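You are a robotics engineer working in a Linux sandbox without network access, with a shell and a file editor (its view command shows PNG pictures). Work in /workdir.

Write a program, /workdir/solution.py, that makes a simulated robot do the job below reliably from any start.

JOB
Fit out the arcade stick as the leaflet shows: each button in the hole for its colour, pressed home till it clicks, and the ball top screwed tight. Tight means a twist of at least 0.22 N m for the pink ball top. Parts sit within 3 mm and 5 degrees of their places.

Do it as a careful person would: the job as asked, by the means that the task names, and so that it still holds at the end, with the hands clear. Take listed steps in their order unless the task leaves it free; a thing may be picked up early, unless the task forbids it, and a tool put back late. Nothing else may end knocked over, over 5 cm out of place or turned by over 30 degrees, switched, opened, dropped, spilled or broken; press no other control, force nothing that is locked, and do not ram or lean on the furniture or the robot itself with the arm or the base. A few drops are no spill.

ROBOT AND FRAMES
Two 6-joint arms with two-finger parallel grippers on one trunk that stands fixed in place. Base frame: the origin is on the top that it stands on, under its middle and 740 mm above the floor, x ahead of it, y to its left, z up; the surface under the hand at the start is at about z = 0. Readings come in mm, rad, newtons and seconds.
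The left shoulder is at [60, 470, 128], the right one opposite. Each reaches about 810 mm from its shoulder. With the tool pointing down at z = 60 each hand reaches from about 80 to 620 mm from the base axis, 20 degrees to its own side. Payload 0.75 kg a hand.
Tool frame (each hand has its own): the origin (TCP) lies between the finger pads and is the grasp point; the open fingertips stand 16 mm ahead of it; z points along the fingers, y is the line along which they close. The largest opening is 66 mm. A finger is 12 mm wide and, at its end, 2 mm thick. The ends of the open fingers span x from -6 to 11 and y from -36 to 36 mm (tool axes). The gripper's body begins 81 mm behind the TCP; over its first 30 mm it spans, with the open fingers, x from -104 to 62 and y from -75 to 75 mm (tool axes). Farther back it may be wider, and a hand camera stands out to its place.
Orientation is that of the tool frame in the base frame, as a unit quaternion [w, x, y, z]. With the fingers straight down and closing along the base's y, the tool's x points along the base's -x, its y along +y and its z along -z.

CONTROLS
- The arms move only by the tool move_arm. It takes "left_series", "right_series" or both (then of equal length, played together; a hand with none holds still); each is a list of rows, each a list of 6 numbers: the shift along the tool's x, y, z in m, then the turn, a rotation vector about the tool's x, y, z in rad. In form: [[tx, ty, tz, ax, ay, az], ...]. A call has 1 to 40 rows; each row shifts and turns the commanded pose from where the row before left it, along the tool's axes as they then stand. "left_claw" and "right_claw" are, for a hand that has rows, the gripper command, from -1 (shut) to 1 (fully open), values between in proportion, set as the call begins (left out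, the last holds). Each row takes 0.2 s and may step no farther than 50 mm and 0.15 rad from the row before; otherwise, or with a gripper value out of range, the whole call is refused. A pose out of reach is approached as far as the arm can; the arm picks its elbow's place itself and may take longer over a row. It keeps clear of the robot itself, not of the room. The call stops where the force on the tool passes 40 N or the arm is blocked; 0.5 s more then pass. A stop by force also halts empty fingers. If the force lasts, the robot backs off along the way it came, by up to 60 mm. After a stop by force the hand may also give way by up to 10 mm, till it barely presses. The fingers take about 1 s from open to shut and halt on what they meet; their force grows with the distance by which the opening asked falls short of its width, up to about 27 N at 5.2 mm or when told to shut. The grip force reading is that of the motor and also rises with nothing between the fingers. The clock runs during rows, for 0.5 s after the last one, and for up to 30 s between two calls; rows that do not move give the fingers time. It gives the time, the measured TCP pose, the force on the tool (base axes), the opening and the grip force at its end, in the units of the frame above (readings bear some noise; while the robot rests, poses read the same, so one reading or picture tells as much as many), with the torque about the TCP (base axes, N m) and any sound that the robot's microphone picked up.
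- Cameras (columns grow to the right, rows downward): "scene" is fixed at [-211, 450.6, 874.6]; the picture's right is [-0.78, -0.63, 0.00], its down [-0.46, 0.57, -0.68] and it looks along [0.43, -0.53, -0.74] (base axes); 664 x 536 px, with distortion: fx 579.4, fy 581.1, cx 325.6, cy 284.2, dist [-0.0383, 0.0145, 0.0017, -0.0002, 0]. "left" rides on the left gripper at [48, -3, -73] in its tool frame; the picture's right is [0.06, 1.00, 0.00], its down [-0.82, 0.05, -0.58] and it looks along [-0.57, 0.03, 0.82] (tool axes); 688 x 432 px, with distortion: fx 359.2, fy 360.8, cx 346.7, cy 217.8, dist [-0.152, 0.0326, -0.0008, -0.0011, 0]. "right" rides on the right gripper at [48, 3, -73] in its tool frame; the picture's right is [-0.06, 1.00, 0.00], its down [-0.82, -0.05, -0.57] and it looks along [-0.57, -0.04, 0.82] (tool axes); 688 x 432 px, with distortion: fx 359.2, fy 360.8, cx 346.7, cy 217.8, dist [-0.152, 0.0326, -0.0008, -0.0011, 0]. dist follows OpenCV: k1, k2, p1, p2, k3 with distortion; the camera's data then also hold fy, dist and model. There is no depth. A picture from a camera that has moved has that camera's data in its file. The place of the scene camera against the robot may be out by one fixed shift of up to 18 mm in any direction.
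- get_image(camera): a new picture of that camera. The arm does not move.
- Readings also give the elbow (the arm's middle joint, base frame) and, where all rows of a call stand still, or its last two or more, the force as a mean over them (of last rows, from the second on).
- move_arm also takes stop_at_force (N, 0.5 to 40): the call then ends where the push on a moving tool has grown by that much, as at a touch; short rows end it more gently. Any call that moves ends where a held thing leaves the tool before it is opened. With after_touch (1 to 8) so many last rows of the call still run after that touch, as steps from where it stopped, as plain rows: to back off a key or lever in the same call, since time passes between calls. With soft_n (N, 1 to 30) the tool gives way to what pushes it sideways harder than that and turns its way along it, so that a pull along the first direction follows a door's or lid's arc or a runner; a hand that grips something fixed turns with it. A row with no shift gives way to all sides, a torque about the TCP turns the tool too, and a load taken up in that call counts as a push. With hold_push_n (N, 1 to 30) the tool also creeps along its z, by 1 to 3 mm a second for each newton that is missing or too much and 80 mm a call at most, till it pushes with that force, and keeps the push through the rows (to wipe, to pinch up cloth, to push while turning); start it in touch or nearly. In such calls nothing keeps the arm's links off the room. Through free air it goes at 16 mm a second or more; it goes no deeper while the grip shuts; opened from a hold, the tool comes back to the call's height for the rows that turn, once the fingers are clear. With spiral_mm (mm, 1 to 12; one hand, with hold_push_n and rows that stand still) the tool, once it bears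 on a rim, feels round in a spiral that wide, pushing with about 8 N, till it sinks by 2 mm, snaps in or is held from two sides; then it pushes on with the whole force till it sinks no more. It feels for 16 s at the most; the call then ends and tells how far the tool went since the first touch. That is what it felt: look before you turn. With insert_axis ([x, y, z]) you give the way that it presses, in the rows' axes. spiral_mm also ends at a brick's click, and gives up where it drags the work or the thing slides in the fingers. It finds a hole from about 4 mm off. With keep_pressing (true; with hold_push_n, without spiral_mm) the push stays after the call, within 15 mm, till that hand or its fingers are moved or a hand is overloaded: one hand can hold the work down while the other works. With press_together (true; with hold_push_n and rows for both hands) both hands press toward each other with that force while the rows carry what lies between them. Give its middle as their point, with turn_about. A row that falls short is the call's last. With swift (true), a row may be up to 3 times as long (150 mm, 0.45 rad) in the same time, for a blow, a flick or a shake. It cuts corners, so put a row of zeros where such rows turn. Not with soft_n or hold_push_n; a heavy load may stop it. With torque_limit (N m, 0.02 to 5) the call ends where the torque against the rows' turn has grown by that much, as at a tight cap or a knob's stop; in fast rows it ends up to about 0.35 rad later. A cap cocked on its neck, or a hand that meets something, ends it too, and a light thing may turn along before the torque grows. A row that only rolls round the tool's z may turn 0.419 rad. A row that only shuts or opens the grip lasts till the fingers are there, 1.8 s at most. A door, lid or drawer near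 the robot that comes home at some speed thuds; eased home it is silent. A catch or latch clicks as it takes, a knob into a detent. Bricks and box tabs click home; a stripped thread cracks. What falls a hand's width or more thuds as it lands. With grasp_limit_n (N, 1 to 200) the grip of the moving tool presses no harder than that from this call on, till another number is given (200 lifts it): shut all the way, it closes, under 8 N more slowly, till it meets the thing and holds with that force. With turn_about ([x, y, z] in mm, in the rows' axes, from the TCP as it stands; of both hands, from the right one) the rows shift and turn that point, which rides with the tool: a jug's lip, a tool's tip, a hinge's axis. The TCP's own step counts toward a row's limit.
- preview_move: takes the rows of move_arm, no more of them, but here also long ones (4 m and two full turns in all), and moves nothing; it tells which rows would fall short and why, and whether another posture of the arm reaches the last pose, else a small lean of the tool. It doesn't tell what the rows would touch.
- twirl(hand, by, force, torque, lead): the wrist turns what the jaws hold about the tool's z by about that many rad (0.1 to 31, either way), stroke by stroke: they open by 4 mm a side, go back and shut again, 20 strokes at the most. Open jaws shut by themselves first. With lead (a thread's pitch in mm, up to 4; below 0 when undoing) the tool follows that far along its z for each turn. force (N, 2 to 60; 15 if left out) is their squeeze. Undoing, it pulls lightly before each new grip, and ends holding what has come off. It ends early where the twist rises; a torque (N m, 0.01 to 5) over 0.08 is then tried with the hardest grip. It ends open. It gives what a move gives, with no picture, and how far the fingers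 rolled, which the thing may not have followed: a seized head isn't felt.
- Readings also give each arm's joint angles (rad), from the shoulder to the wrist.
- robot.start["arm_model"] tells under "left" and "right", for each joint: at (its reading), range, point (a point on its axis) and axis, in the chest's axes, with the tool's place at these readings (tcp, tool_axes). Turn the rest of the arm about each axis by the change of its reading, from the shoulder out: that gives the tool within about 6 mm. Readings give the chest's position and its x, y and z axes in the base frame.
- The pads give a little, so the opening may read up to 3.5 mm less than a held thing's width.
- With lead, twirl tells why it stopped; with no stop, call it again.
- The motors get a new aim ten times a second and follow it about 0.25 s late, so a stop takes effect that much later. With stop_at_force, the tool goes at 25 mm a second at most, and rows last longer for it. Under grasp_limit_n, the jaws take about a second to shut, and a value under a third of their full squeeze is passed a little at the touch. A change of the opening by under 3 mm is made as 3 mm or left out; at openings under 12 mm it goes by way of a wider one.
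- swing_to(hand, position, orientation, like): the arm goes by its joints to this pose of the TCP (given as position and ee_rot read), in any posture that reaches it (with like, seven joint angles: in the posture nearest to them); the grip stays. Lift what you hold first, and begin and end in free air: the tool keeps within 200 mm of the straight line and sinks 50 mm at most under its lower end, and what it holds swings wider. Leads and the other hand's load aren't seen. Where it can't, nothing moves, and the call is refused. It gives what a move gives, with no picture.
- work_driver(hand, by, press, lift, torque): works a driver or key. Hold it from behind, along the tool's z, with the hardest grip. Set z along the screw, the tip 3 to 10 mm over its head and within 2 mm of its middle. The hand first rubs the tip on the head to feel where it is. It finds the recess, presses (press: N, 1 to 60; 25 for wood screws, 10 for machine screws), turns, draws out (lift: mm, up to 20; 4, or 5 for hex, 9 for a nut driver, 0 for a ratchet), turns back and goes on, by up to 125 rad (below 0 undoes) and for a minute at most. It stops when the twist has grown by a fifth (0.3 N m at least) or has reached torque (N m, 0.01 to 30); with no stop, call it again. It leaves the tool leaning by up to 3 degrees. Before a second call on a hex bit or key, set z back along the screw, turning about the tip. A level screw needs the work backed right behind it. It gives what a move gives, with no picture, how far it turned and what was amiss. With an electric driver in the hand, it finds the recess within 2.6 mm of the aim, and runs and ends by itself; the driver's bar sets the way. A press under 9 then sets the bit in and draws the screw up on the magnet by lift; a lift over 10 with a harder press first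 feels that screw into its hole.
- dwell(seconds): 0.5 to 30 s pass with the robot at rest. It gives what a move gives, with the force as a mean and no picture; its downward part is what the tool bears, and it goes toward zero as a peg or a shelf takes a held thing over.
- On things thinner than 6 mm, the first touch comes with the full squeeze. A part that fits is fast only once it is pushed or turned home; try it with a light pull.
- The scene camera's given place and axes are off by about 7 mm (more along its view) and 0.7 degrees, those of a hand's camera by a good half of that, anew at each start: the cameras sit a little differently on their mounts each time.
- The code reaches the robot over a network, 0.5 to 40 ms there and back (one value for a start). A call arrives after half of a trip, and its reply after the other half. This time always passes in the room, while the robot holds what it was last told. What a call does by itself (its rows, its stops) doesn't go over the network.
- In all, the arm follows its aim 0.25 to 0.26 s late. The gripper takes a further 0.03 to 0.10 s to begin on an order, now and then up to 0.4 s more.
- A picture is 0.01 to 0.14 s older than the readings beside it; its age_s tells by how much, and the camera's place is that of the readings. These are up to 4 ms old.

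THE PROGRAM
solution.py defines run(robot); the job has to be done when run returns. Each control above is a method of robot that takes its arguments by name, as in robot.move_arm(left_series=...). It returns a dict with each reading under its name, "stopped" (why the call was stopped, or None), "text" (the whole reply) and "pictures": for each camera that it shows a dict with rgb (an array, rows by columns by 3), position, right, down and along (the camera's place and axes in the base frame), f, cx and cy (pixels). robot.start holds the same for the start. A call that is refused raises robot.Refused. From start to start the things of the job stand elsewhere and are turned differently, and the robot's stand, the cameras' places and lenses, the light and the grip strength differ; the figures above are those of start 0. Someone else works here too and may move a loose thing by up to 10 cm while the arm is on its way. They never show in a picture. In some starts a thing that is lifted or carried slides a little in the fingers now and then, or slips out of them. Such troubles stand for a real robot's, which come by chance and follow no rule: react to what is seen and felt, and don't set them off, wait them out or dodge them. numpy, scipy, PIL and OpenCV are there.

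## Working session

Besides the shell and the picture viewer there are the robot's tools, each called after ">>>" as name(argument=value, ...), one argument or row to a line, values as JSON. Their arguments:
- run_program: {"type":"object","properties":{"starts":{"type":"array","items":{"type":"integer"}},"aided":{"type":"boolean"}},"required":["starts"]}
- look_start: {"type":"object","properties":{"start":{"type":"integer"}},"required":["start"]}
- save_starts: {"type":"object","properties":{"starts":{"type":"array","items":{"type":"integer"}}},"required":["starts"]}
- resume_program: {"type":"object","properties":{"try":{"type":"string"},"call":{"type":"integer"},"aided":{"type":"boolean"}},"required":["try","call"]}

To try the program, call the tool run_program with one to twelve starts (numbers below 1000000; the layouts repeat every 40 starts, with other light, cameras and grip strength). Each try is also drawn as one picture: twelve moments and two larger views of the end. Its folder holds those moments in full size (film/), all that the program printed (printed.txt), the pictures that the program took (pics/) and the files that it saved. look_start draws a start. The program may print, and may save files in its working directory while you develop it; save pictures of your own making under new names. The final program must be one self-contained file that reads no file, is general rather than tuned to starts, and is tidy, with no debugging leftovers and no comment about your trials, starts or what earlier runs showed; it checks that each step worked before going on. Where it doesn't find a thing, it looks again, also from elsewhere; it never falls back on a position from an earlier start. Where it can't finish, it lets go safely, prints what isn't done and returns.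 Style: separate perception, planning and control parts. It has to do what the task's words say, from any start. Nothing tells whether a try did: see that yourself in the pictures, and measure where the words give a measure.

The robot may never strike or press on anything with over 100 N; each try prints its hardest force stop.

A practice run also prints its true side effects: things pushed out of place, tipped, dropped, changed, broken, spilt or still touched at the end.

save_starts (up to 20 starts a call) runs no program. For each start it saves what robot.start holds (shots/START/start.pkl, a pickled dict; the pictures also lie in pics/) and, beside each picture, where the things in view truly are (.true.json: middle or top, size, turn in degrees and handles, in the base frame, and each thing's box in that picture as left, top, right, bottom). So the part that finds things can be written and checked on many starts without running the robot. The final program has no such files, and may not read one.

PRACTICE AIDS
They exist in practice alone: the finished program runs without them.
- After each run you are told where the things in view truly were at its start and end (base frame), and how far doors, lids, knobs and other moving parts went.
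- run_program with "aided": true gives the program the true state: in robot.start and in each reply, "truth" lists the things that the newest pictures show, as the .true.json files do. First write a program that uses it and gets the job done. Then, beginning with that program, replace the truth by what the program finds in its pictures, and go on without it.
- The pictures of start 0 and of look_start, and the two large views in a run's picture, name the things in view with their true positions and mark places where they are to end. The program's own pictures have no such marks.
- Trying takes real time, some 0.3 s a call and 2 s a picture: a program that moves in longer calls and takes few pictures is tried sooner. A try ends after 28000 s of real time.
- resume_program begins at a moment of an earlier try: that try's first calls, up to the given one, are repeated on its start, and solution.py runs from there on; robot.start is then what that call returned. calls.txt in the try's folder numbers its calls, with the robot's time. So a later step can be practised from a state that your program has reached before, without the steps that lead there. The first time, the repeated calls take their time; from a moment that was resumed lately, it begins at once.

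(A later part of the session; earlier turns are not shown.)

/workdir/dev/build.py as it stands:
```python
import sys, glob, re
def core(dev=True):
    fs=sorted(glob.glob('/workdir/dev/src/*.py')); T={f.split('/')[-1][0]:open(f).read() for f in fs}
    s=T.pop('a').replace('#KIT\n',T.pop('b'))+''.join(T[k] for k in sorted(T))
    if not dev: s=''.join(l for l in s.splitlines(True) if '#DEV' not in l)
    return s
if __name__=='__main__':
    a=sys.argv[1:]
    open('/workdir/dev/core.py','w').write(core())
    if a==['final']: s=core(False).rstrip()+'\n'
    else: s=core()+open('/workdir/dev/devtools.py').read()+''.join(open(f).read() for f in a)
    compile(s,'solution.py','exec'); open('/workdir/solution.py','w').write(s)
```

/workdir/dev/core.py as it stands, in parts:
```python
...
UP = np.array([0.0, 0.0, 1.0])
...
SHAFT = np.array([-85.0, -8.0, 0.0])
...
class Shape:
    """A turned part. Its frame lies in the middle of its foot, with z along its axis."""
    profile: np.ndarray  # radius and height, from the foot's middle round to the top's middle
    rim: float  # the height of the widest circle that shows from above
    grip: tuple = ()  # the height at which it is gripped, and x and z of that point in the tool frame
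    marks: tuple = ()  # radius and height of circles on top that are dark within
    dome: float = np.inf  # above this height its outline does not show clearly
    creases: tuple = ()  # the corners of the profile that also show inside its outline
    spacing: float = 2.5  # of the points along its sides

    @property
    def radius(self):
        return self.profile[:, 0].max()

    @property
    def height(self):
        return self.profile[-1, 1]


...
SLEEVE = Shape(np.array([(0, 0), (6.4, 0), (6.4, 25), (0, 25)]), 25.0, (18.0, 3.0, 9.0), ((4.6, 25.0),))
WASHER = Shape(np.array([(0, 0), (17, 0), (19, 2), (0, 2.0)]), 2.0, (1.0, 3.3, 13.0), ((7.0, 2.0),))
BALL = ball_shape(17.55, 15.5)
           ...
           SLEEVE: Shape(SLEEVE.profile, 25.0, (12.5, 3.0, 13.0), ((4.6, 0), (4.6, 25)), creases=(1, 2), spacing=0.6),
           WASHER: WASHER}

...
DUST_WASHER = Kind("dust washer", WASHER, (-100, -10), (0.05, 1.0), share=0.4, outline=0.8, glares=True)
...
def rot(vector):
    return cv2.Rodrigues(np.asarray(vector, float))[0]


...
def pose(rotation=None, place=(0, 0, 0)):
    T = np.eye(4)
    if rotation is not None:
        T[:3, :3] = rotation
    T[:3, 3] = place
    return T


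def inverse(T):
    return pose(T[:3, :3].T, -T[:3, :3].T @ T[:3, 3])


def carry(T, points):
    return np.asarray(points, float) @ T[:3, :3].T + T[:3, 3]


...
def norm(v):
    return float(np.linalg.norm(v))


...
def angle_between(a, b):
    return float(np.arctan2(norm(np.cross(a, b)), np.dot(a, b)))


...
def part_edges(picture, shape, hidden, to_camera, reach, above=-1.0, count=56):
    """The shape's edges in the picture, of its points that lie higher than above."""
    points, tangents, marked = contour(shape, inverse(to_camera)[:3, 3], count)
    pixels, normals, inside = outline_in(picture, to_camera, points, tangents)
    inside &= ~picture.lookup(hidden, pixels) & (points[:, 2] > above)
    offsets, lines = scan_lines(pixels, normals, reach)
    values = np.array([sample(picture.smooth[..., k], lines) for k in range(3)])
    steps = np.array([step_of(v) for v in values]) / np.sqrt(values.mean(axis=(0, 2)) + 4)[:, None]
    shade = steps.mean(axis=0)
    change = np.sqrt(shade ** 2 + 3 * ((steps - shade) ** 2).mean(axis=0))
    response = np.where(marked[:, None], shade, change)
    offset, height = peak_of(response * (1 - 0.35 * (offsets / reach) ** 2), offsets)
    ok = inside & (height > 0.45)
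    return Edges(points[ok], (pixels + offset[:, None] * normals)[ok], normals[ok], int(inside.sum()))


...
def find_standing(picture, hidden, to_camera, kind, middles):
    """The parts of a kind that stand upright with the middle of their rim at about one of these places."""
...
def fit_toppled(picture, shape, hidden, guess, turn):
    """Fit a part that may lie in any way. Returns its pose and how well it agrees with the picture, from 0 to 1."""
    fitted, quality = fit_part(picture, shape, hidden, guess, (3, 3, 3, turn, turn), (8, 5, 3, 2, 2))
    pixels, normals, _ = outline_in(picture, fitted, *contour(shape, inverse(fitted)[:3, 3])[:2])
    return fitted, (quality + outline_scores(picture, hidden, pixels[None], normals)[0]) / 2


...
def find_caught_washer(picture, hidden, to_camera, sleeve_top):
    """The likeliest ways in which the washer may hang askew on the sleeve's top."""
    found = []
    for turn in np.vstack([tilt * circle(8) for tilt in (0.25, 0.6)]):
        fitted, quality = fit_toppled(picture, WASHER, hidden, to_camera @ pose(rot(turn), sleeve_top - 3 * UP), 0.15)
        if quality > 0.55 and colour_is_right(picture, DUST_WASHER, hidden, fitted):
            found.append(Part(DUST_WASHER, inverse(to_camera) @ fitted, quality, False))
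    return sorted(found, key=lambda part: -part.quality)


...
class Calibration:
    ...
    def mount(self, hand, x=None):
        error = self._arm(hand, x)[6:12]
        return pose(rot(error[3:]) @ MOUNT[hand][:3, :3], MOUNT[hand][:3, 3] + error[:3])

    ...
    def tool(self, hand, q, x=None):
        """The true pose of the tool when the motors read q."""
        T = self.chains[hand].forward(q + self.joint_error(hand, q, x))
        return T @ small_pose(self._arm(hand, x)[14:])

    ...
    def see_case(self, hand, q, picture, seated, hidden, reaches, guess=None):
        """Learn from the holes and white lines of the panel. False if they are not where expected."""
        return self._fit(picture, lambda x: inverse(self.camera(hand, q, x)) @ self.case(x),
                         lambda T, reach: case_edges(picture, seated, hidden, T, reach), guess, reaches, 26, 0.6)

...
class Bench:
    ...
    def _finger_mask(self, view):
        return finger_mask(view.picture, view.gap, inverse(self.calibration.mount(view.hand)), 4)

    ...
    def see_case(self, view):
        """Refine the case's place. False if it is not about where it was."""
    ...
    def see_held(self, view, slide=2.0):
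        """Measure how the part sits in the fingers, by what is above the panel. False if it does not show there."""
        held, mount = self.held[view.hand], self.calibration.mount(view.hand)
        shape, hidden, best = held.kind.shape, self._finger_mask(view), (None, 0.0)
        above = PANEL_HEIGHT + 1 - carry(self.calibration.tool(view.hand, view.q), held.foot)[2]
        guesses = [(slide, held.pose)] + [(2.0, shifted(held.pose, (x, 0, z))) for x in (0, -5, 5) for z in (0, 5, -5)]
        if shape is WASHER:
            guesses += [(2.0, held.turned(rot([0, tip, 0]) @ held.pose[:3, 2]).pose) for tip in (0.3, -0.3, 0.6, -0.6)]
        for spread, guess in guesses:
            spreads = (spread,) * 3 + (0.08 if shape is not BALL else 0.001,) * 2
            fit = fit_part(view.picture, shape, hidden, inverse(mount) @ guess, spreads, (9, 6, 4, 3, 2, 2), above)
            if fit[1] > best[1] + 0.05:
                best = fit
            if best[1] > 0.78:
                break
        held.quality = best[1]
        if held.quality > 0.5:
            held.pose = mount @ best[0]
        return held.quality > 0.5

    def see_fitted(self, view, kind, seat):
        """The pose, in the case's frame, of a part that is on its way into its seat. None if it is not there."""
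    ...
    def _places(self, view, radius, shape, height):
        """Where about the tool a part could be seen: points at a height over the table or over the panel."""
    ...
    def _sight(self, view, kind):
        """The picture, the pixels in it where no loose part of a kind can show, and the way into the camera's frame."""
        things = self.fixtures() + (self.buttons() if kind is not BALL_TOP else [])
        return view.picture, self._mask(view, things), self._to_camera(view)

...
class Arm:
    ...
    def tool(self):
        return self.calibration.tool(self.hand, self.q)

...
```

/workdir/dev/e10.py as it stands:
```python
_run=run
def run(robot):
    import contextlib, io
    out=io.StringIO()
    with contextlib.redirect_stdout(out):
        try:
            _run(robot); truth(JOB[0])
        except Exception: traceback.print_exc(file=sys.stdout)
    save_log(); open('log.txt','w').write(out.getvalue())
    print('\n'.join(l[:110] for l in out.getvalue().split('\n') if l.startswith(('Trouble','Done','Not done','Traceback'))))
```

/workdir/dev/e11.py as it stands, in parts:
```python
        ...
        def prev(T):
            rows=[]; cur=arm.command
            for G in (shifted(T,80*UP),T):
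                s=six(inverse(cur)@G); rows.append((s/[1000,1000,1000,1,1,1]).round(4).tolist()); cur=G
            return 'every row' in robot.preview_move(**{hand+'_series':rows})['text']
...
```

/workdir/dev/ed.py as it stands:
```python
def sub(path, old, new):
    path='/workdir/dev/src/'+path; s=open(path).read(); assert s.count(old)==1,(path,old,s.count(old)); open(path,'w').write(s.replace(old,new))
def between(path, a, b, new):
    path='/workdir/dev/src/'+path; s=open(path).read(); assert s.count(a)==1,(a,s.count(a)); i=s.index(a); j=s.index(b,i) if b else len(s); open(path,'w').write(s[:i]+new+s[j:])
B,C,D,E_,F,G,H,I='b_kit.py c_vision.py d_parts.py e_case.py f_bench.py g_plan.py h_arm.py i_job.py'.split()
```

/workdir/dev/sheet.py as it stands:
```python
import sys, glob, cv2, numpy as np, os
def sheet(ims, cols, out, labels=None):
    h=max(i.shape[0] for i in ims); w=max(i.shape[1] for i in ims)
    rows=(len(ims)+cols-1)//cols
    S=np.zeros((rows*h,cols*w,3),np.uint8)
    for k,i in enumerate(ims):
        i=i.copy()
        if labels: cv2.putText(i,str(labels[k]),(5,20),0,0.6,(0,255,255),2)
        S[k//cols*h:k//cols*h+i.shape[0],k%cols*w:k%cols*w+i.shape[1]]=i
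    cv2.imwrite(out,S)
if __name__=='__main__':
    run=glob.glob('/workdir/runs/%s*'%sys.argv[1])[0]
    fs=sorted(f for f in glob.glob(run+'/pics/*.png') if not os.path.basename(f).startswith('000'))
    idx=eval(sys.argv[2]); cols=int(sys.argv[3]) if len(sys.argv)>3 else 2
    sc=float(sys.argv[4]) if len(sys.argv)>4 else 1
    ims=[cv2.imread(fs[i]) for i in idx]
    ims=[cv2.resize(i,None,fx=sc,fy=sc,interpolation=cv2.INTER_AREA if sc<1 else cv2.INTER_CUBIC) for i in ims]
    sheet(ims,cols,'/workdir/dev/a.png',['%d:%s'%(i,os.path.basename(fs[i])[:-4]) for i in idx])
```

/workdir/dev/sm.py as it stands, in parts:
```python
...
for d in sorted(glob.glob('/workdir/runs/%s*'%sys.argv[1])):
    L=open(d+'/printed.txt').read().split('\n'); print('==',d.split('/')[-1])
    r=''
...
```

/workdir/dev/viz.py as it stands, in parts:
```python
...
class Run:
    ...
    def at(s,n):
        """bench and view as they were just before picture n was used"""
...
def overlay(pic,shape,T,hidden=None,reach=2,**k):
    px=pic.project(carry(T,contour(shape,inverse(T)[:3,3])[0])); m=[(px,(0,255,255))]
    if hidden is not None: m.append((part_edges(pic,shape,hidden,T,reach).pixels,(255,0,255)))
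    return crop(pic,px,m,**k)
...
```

```bash
cd /workdir && sed -i "s#d+'/printed.txt'#d+('/log.txt' if glob.glob(d+'/log.txt') else '/printed.txt')#" dev/sm.py; for s in 207 210 215; do echo == $s; sed -n '/hover dust washer/,/fitted dust washer/p' runs/044_start$s/log.txt | grep -E "carried|line up|sunk|Trouble" | sed -E 's/\([0-9]+, [0-9]+\)//' | cut -c1-140; done
```

```text
== 207
[273 502s] carried in hand [ 3.27  0.15 13.33] [1.35 0.25] q 0.96 gap 36.6
[277 507s] line up [ 0.17 -0.76  0.61] tilt 0.4 in hand [ 3.28  0.14 13.37] [1.55 0.12] q 0.96 
[282 514s] line up [-0.33  0.7   0.67] tilt 0.4 in hand [ 3.35  0.1  12.95] [1.17 0.26] q 0.96 
[284 520s] sunk [-0.22  1.37 -6.03] tilt 17.1 in hand [ 3.81  0.11 12.87] [-15.16  -3.07] q 0.72  [-1.5  8.3 -2.5]
Trouble: the dust washer has tipped in the fingers
[297 543s] carried in hand [ 9.65  0.12 15.42] [0.17 2.18] q 1.00 gap 34.0
[301 548s] line up [-0.51  0.28  1.5 ] tilt 0.2 in hand [ 9.75  0.09 15.2 ] [-0.06  2.39] q 0.99 
[305 554s] line up [-0.38 -0.29  0.72] tilt 2.1 in hand [ 9.66  0.12 14.99] [1.82 1.35] q 0.92 
[307 556s] line up [0.07 0.24 0.33] tilt 4.2 in hand [ 9.54  0.2  15.05] [ 3.81 -2.41] q 0.93 
[309 559s] line up [ 0.62 -0.21 -0.64] tilt 6.0 in hand [ 9.71  0.11 15.3 ] [0.15 2.18] q 1.00 
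[311 561s] line up [ 0.48 -0.3   1.06] tilt 1.2 in hand [ 9.69  0.12 15.03] [1.16 1.58] q 0.94 
[313 566s] sunk [ 0.52 -0.17 -5.39] tilt 0.4 in hand [ 9.8   0.07 15.1 ] [-0.22  2.46] q 0.89  [-1.6  8.6 -0.4]
== 210
[313 584s] carried in hand [ 3.93 -0.14 14.79] [-29.05  -0.53] q 0.95 gap 36.6
[325 610s] carried in hand [ 6.99 -0.17 15.86] [ 0.27 -0.99] q 0.99 gap 34.3
[329 616s] line up [0.02 0.5  0.73] tilt 0.4 in hand [ 7.   -0.15 15.85] [ 0.41 -1.25] q 1.00 
[334 623s] line up [-0.32  0.74  0.53] tilt 2.1 in hand [ 6.89 -0.19 15.83] [1.8  0.27] q 0.94 
[336 626s] line up [-0.61  0.53  0.12] tilt 4.6 in hand [ 6.69 -0.31 15.95] [4.71 3.58] q 0.94 
[338 628s] line up [0.09 0.06 0.65] tilt 6.8 in hand [ 7.03 -0.12 15.75] [-0.15 -1.37] q 1.00 
[340 631s] line up [-0.61  0.57 -0.74] tilt 2.5 in hand [ 6.9  -0.19 15.83] [1.66 0.25] q 0.93 
[342 633s] line up [-0.76 -0.24 -0.98] tilt 4.7 in hand [ 6.7  -0.31 15.92] [4.65 3.72] q 0.94 
[344 636s] line up [-0.52  0.51  0.79] tilt 7.0 in hand [ 7.03 -0.11 15.73] [-0.16 -1.4 ] q 1.00 
Trouble: the dust washer does not line up
[357 657s] carried in hand [ 3.56 -0.06 16.36] [-0.11  0.24] q 1.00 gap 34.0
[361 663s] line up [-0.92 -0.01 -0.2 ] tilt 0.4 in hand [ 3.59 -0.05 16.3 ] [-0.29  0.23] q 1.00 
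[365 668s] line up [0.46 0.73 0.2 ] tilt 0.0 in hand [ 3.64 -0.   15.99] [-0.4   0.07] q 0.94 
[367 673s] sunk [-0.38  1.41 -5.97] tilt 0.5 in hand [ 3.69  0.   16.11] [-0.94  0.14] q 0.87  [0.6 0.9 2.4]
== 215
[314 584s] carried in hand [ 3.47  0.04 14.06] [-0.6  -0.22] q 0.97 gap 36.3
[318 590s] line up [ 0.25 -1.19  1.55] tilt 0.3 in hand [ 3.43  0.07 14.09] [-0.69  0.04] q 1.00 
[322 595s] line up [0.64 0.19 0.95] tilt 0.2 in hand [ 3.56  0.02 13.89] [-0.71 -0.08] q 0.93 
[324 600s] sunk [-0.07 -0.06 -4.48] tilt 19.1 in hand [ 4.8   0.14 14.08] [-19.26  -3.99] q 0.76  [-1.   2.7  4.1]
Trouble: the dust washer has tipped in the fingers
[337 623s] carried in hand [-0.17 -0.02 14.98] [-0.69  1.77] q 1.00 gap 34.1
[341 629s] line up [-1.22 -0.7   0.52] tilt 0.3 in hand [-0.18 -0.01 15.  ] [-0.8   2.03] q 1.00 
[346 636s] line up [-0.15 -0.4  -0.67] tilt 0.4 in hand [ 0.04 -0.04 14.59] [-1.13  1.62] q 1.00 
[348 642s] sunk [-0.5  -0.97 -6.2 ] tilt 0.6 in hand [ 0.05 -0.07 14.69] [-1.1   1.82] q 0.88  [-2.5  8.3 -0.9]
```

```bash
cd /workdir && cat > dev/t3.py <<'E'
from viz import *
ims=[];labels=[]
for run,ns in (('044_start207',[282,284]),('044_start215',[322,324]),('044_start210',[329,334,336,338])):
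    R=Run(run)
    for n in ns:
        b,v=R.at(n); b.see_held(v,0.7); h=b.held[v.hand]; T=inverse(b.calibration.mount(v.hand))@h.pose
        ims.append(overlay(v.picture,WASHER,T,b._finger_mask(v),size=400)); labels.append('%d %s %.2f'%(n,np.degrees(h.pose[:2,2]).round(),h.quality))
sheet(ims,4,'/workdir/dev/a.png',labels)
E
cd dev && python3 t3.py
```

```text
(no output)
```

View /workdir/dev/a.png

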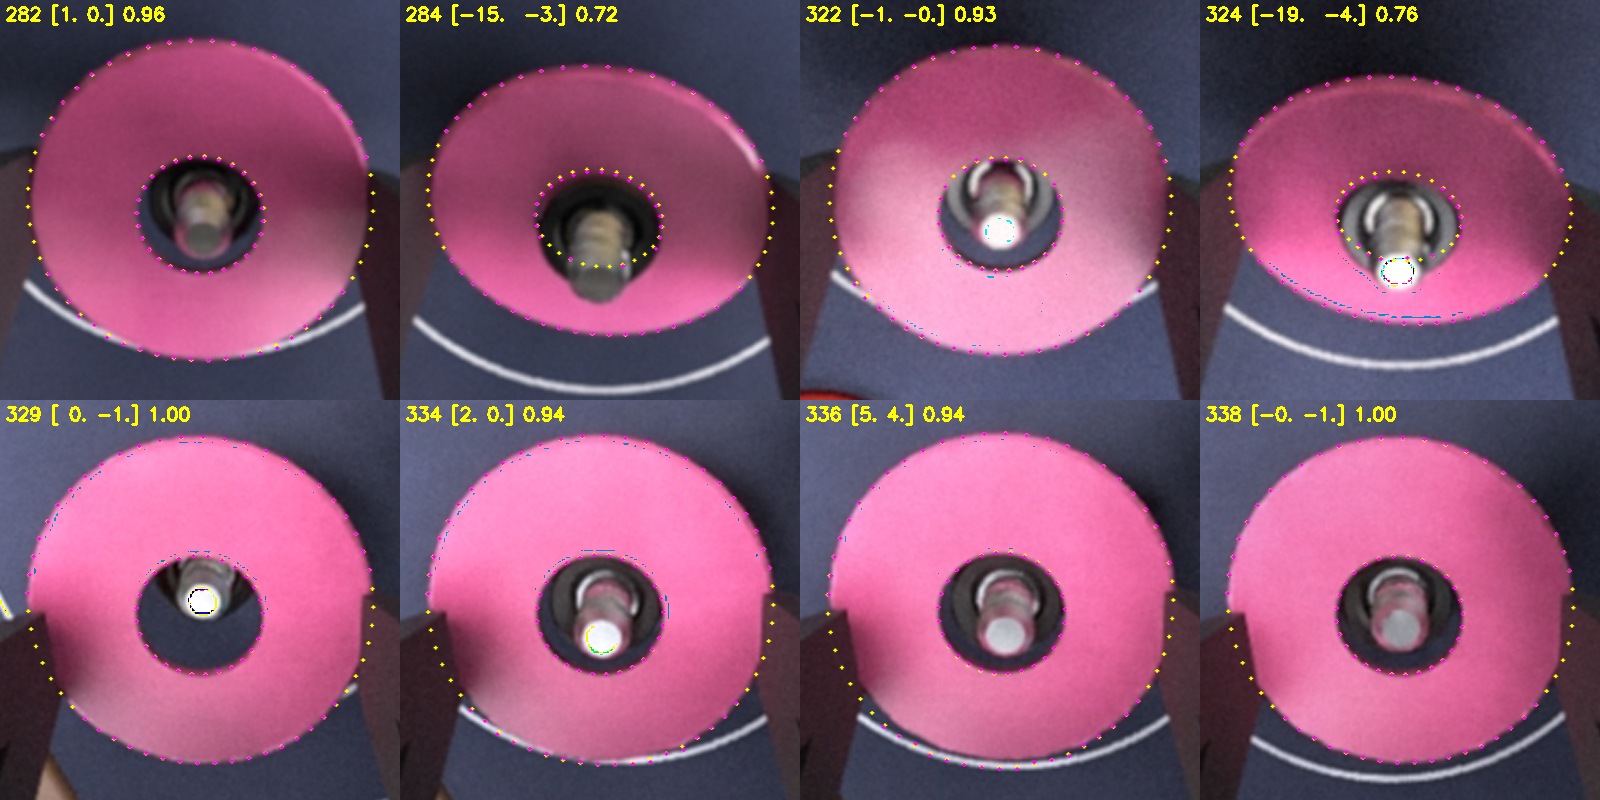

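```bash
cd /workdir/dev && python3 - <<'E'
from ed import *
sub(B,'''    spacing: float = 2.5  # of the points along its sides
''','''    spacing: float = 2.5  # of the points along its sides
    grey_edges: float = 1.0  # how much a change of brightness counts as its edge, against one of colour
''')
sub(B,'''((7.0, 2.0),))''','''((7.0, 2.0),), grey_edges=0.3)''')
sub(D,'''np.sqrt(shade ** 2 + 3 *''','''np.sqrt((shape.grey_edges * shade) ** 2 + 3 *''')
E
cd .. && python3 dev/build.py dev/e10.py && cd dev && cat > t4.py <<'E'
from viz import *
from multiprocessing import Pool
def one(d):
    R=Run(d.split('/')[-1]); out={}
    ns=[n for n,v in R.views.items() if v['held'] and v['held'][0]=='dust washer']
    for g in (1.0,0.3,0.15):
        WASHER.grey_edges=g; rows=[]; prev=None; last=None
        for n in ns:
            b,v=R.at(n); h=b.held[v.hand]
            fresh=last is None or abs(v.gap-last[1])>0.5 or n-last[0]>8
            if not fresh: h.pose=prev.copy()
            before=h.pose.copy(); b.see_held(v,2.0 if fresh else 0.7); prev=h.pose.copy(); last=(n,v.gap)
            z=carry(b.calibration.tool(v.hand,v.q),h.foot)[2]-79
            if not fresh: rows.append((z,np.degrees(angle_between(before[:3,2],h.pose[:3,2])),norm(before[:3,3]-h.foot),h.quality))
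        out[g]=rows
    # loose and fitted washers
    q={}
    for g in (1.0,0.3,0.15):
        WASHER.grey_edges=g; q[g]=[]
        for n,vv in R.views.items():
            if vv['held']: continue
            w=[T for m,T in vv['loose'] if m=='dust washer']
            b,v=R.at(n) if (w and (n<25 or n>ns[0]-8)) or (vv['stack'][-1:]==['dust washer'] and n<ns[-1]+6) else (None,None)
            if b is None: continue
            if w:
                if norm((b.calibration.tool(v.hand,v.q)[:3,3]-w[0][:3,3])[:2])>200: continue
                rims=b._places(v,260 if n<25 else 130,WASHER,2.0); f=find_standing(*b._sight(v,DUST_WASHER),DUST_WASHER,rims)
                q[g].append((0,max([p.quality for p in f],default=0)))
            else:
                b.see_case(v); b.see_fitted(v,DUST_WASHER,SHAFT); q[g].append((1,float(b.last.split()[1])))
    return out,q
if __name__=='__main__':
    ds=sorted(sum([glob.glob('/workdir/runs/%s_*'%k) for k in ('040','041','043','044')],[]))
    res=Pool(8).map(one,ds)
    for g in (1.0,0.3,0.15):
        a=np.array(sum([r[0][g] for r in res],[])); up=a[a[:,0]>0.8]; dn=a[a[:,0]<=0.8]
        print(g,'above',len(up),'tilt change pct',np.percentile(up[:,1],[50,90,97,100]),'shift',np.percentile(up[:,2],[50,90,100]),'q',np.percentile(up[:,3],[0,10,50]),'| sunk',np.percentile(dn[:,1],[50,75,90]),np.percentile(dn[:,3],[0,10,50]))
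        q=np.array(sum([r[1][g] for r in res],[]))
        for k in (0,1): x=q[q[:,0]==k,1]; print('   ',['loose','fitted'][k],len(x),'zero',(x==0).sum(),np.percentile(x[x>0],[0,10,50]))
E
time python3 t4.py
```

```text
1.0 above 149 tilt change pct [0.33 2.38 6.77 9.22] shift [0.17 0.5  2.94] q [0.72 0.86 0.96] | sunk [0.53 1.98 4.15] [0.71 0.76 0.87]
    loose 140 zero 36 [0.92 0.97 1.  ]
    fitted 57 zero 0 [0.2  0.27 0.85]
0.3 above 150 tilt change pct [0.28 0.7  2.14 4.75] shift [0.1  0.37 3.67] q [0.72 0.82 0.97] | sunk [0.49 1.31 3.47] [0.72 0.75 0.85]
    loose 140 zero 36 [0.82 0.9  1.  ]
    fitted 57 zero 0 [0.18 0.21 0.83]
0.15 above 150 tilt change pct [0.27 0.7  1.91 4.74] shift [0.1  0.36 2.68] q [0.72 0.82 0.96] | sunk [0.47 0.96 3.54] [0.71 0.75 0.83]
    loose 140 zero 36 [0.81 0.88 1.  ]
    fitted 57 zero 0 [0.18 0.23 0.83]
real	3m15.278s
user	6m9.769s
sys	0m11.657s
```

```bash
cd /workdir/dev && python3 - <<'E'
from ed import *
sub(B,'''((7.0, 2.0),), grey_edges=0.3)
''','''((7.0, 2.0),))
RAISED_WASHER = replace(WASHER, grey_edges=0.3)  # over the shaft, the panel's white ring shows close to its outline
''')
sub(B,'''WASHER: WASHER}''','''WASHER: RAISED_WASHER}''')
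sub(D,'''        fitted, quality = fit_toppled(picture, WASHER, hidden, to_camera @ pose(rot(turn), sleeve_top - 3 * UP), 0.15)
''','''        guess = to_camera @ pose(rot(turn), sleeve_top - 3 * UP)
        fitted, quality = fit_toppled(picture, RAISED_WASHER, hidden, guess, 0.15)
''')
sub(F,'''        if shape is WASHER:
            guesses +=''','''        if shape is WASHER:
            shape = RAISED_WASHER
            guesses +=''')
E
cd .. && python3 dev/build.py final && python3 dev/lint.py && python3 dev/sm.py 044 | grep -v -E "carried|^Done" | cut -c1-150; python3 dev/build.py dev/e10.py
```

```text
2337 lines; long: []
unused ['run']
unknown set()
== 044_start198
[416 744s] tighten ..2 0.38 0.42] [ 0.11 -0.16 -0.09] 33.0 32.7 <ball top None right 0.0 >
== 044_start203
[411 744s] tighten ..2 0.34 0.38] [-0.28 0.07 -0.03] 32.7 33.4 <ball top None left 0.0 N>
== 044_start205
[57 125s] hover small orange button [304.7 181.8 6.7] q0.99 moved [53.61 19.11 1.05] <small orange button 1 le>
[433 769s] tighten ..7 0.24 0.3 ] [0.52 0.28 0.19] 33.3 20.2 <ball top None left 0.0 N>
[445 779s] tighten ..2 0.36 0.37] [-0.11 -0.26 0.43] 33.3 19.9 <ball top None left 0.0 N>
== 044_start207
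Trouble: the dust washer has tipped in the fingers 
[331 599s] sunk [-0.16 -2.97 -0.43] tilt 1.0 in hand [ 0.07 0.07 22.56] [-0.2 -0.05] q 0.98 (110, 111) [-1.2 -3.6 9.7] <ball top None left 0.0 N>
[415 729s] tighten ..3 0.38 0.4 ] [-0.01 0.21 0.08] 32.9 25.4 <ball top None left 0.0 N>
== 044_start208
[63 130s] press 17 [-0.39 0.55 1.23] [ 1.8 -5.6 18.2] 1 <small orange button 1 le>
[403 738s] tighten ..2 0.34 0.35] [ 0. -0.16 0. ] 33.2 33.2 <ball top None right 0.0 >
== 044_start209
[332 633s] sunk [-1.37 -2.02 0.53] tilt 0.7 in hand [-0.08 -0.18 15.24] [-2.15 0.83] q 0.94 (87, 89) [ 1. 2. 12.8] <dust washer None right 0>
[442 818s] tighten ..2 0.42 0.41] [-0.02 -0.14 0.19] 33.0 29.3 <ball top None right 0.0 >
== 044_start210
[309 574s] SURPRISE [-0. 0. 0. 0.02 -0. -0.02] 1.722781182161905 <dust washer None left 29>
Trouble: the dust washer does not line up 
[372 683s] SURPRISE [ 0. 0. 0. -0.02 -0.01 0.03] 1.6959998528141849 <ball top None left 29.99>
[475 856s] tighten ..1 0.41 0.36] [-0.36 0.59 -0.01] 33.0 30.7 <ball top None right 0.0 >
== 044_start211
[306 556s] sunk [-0.39 -3.03 -0.35] tilt 2.3 in hand [ 4.12 0.01 12.34] [-3.79 -0.59] q 0.93 (135, 135) [ 0.8 -2.9 11.3] <dust washer None left 0.>
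[418 734s] tighten ..9 0.33 0.38] [ 0.34 -0.83 0.68] 33.0 25.0 <ball top None left 0.0 N>
[428 742s] tighten ..3 0.4 0.46] [-0.56 -0.41 0.28] 33.0 25.4 <ball top None left 0.0 N>
== 044_start212
[74 151s] sunk [-0.39 -0.06 -1.5 ] tilt 0.8 in hand [ 5.77 -0.24 31.52] [-10.86 0.75] q 0.98 (112, 118) [ 3. -4.7 -0.9] <small white button 2 lef>
[151 285s] press 17 [ 0.05 -0.62 -0.25] [ 0.6 -0.2 19.2] 1 <green button 5 right 0.0>
[395 713s] tighten ..1 0.38 0.41] [ 0.24 0.24 -0.07] 33.1 23.0 <ball top None right 0.0 >
== 044_start213
[55 119s] sunk [ 0.15 0.38 -1.43] tilt 0.3 in hand [ 7.02 -0.21 31.23] [-9.94 0.64] q 1.00 (105, 109) [ 1.8 -6.2 0.4] <small orange button 1 le>
Trouble: the blue button is not where it was 
[295 557s] sunk [-0.86 -0.14 -1.14] tilt 0.5 in hand [ 2.27 0.13 14.33] [-19.9 -0.63] q 0.96 (50, 55) [ 3.4 -6.4 0.1] <dust washer None left 20>
[407 751s] tighten ..9 0.35 0.39] [-0.07 -0.05 -0.09] 33.0 33.2 <ball top None right 0.0 >
== 044_start214
[265 487s] SURPRISE [ 0.02 -0.02] 1.5267919795134726 <shaft sleeve None left 0>
[312 584s] sunk [ 1.85 -2.19 0.25] tilt 1.6 in hand [ 1.53 0.05 15.53] [-2.53 -0.42] q 0.96 (145, 146) [ 1.1 1.3 13.3] <dust washer None right 0>
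[424 778s] tighten ..1 0.37 0.44] [-0.01 0.15 -0.1 ] 33.0 32.7 <ball top None right 0.0 >
== 044_start215
Trouble: the dust washer has tipped in the fingers 
[438 777s] tighten ..2 0.34 0.37] [-0.05 -0.03 -0.14] 33.1 33.1 <ball top None left 0.0 N>
```

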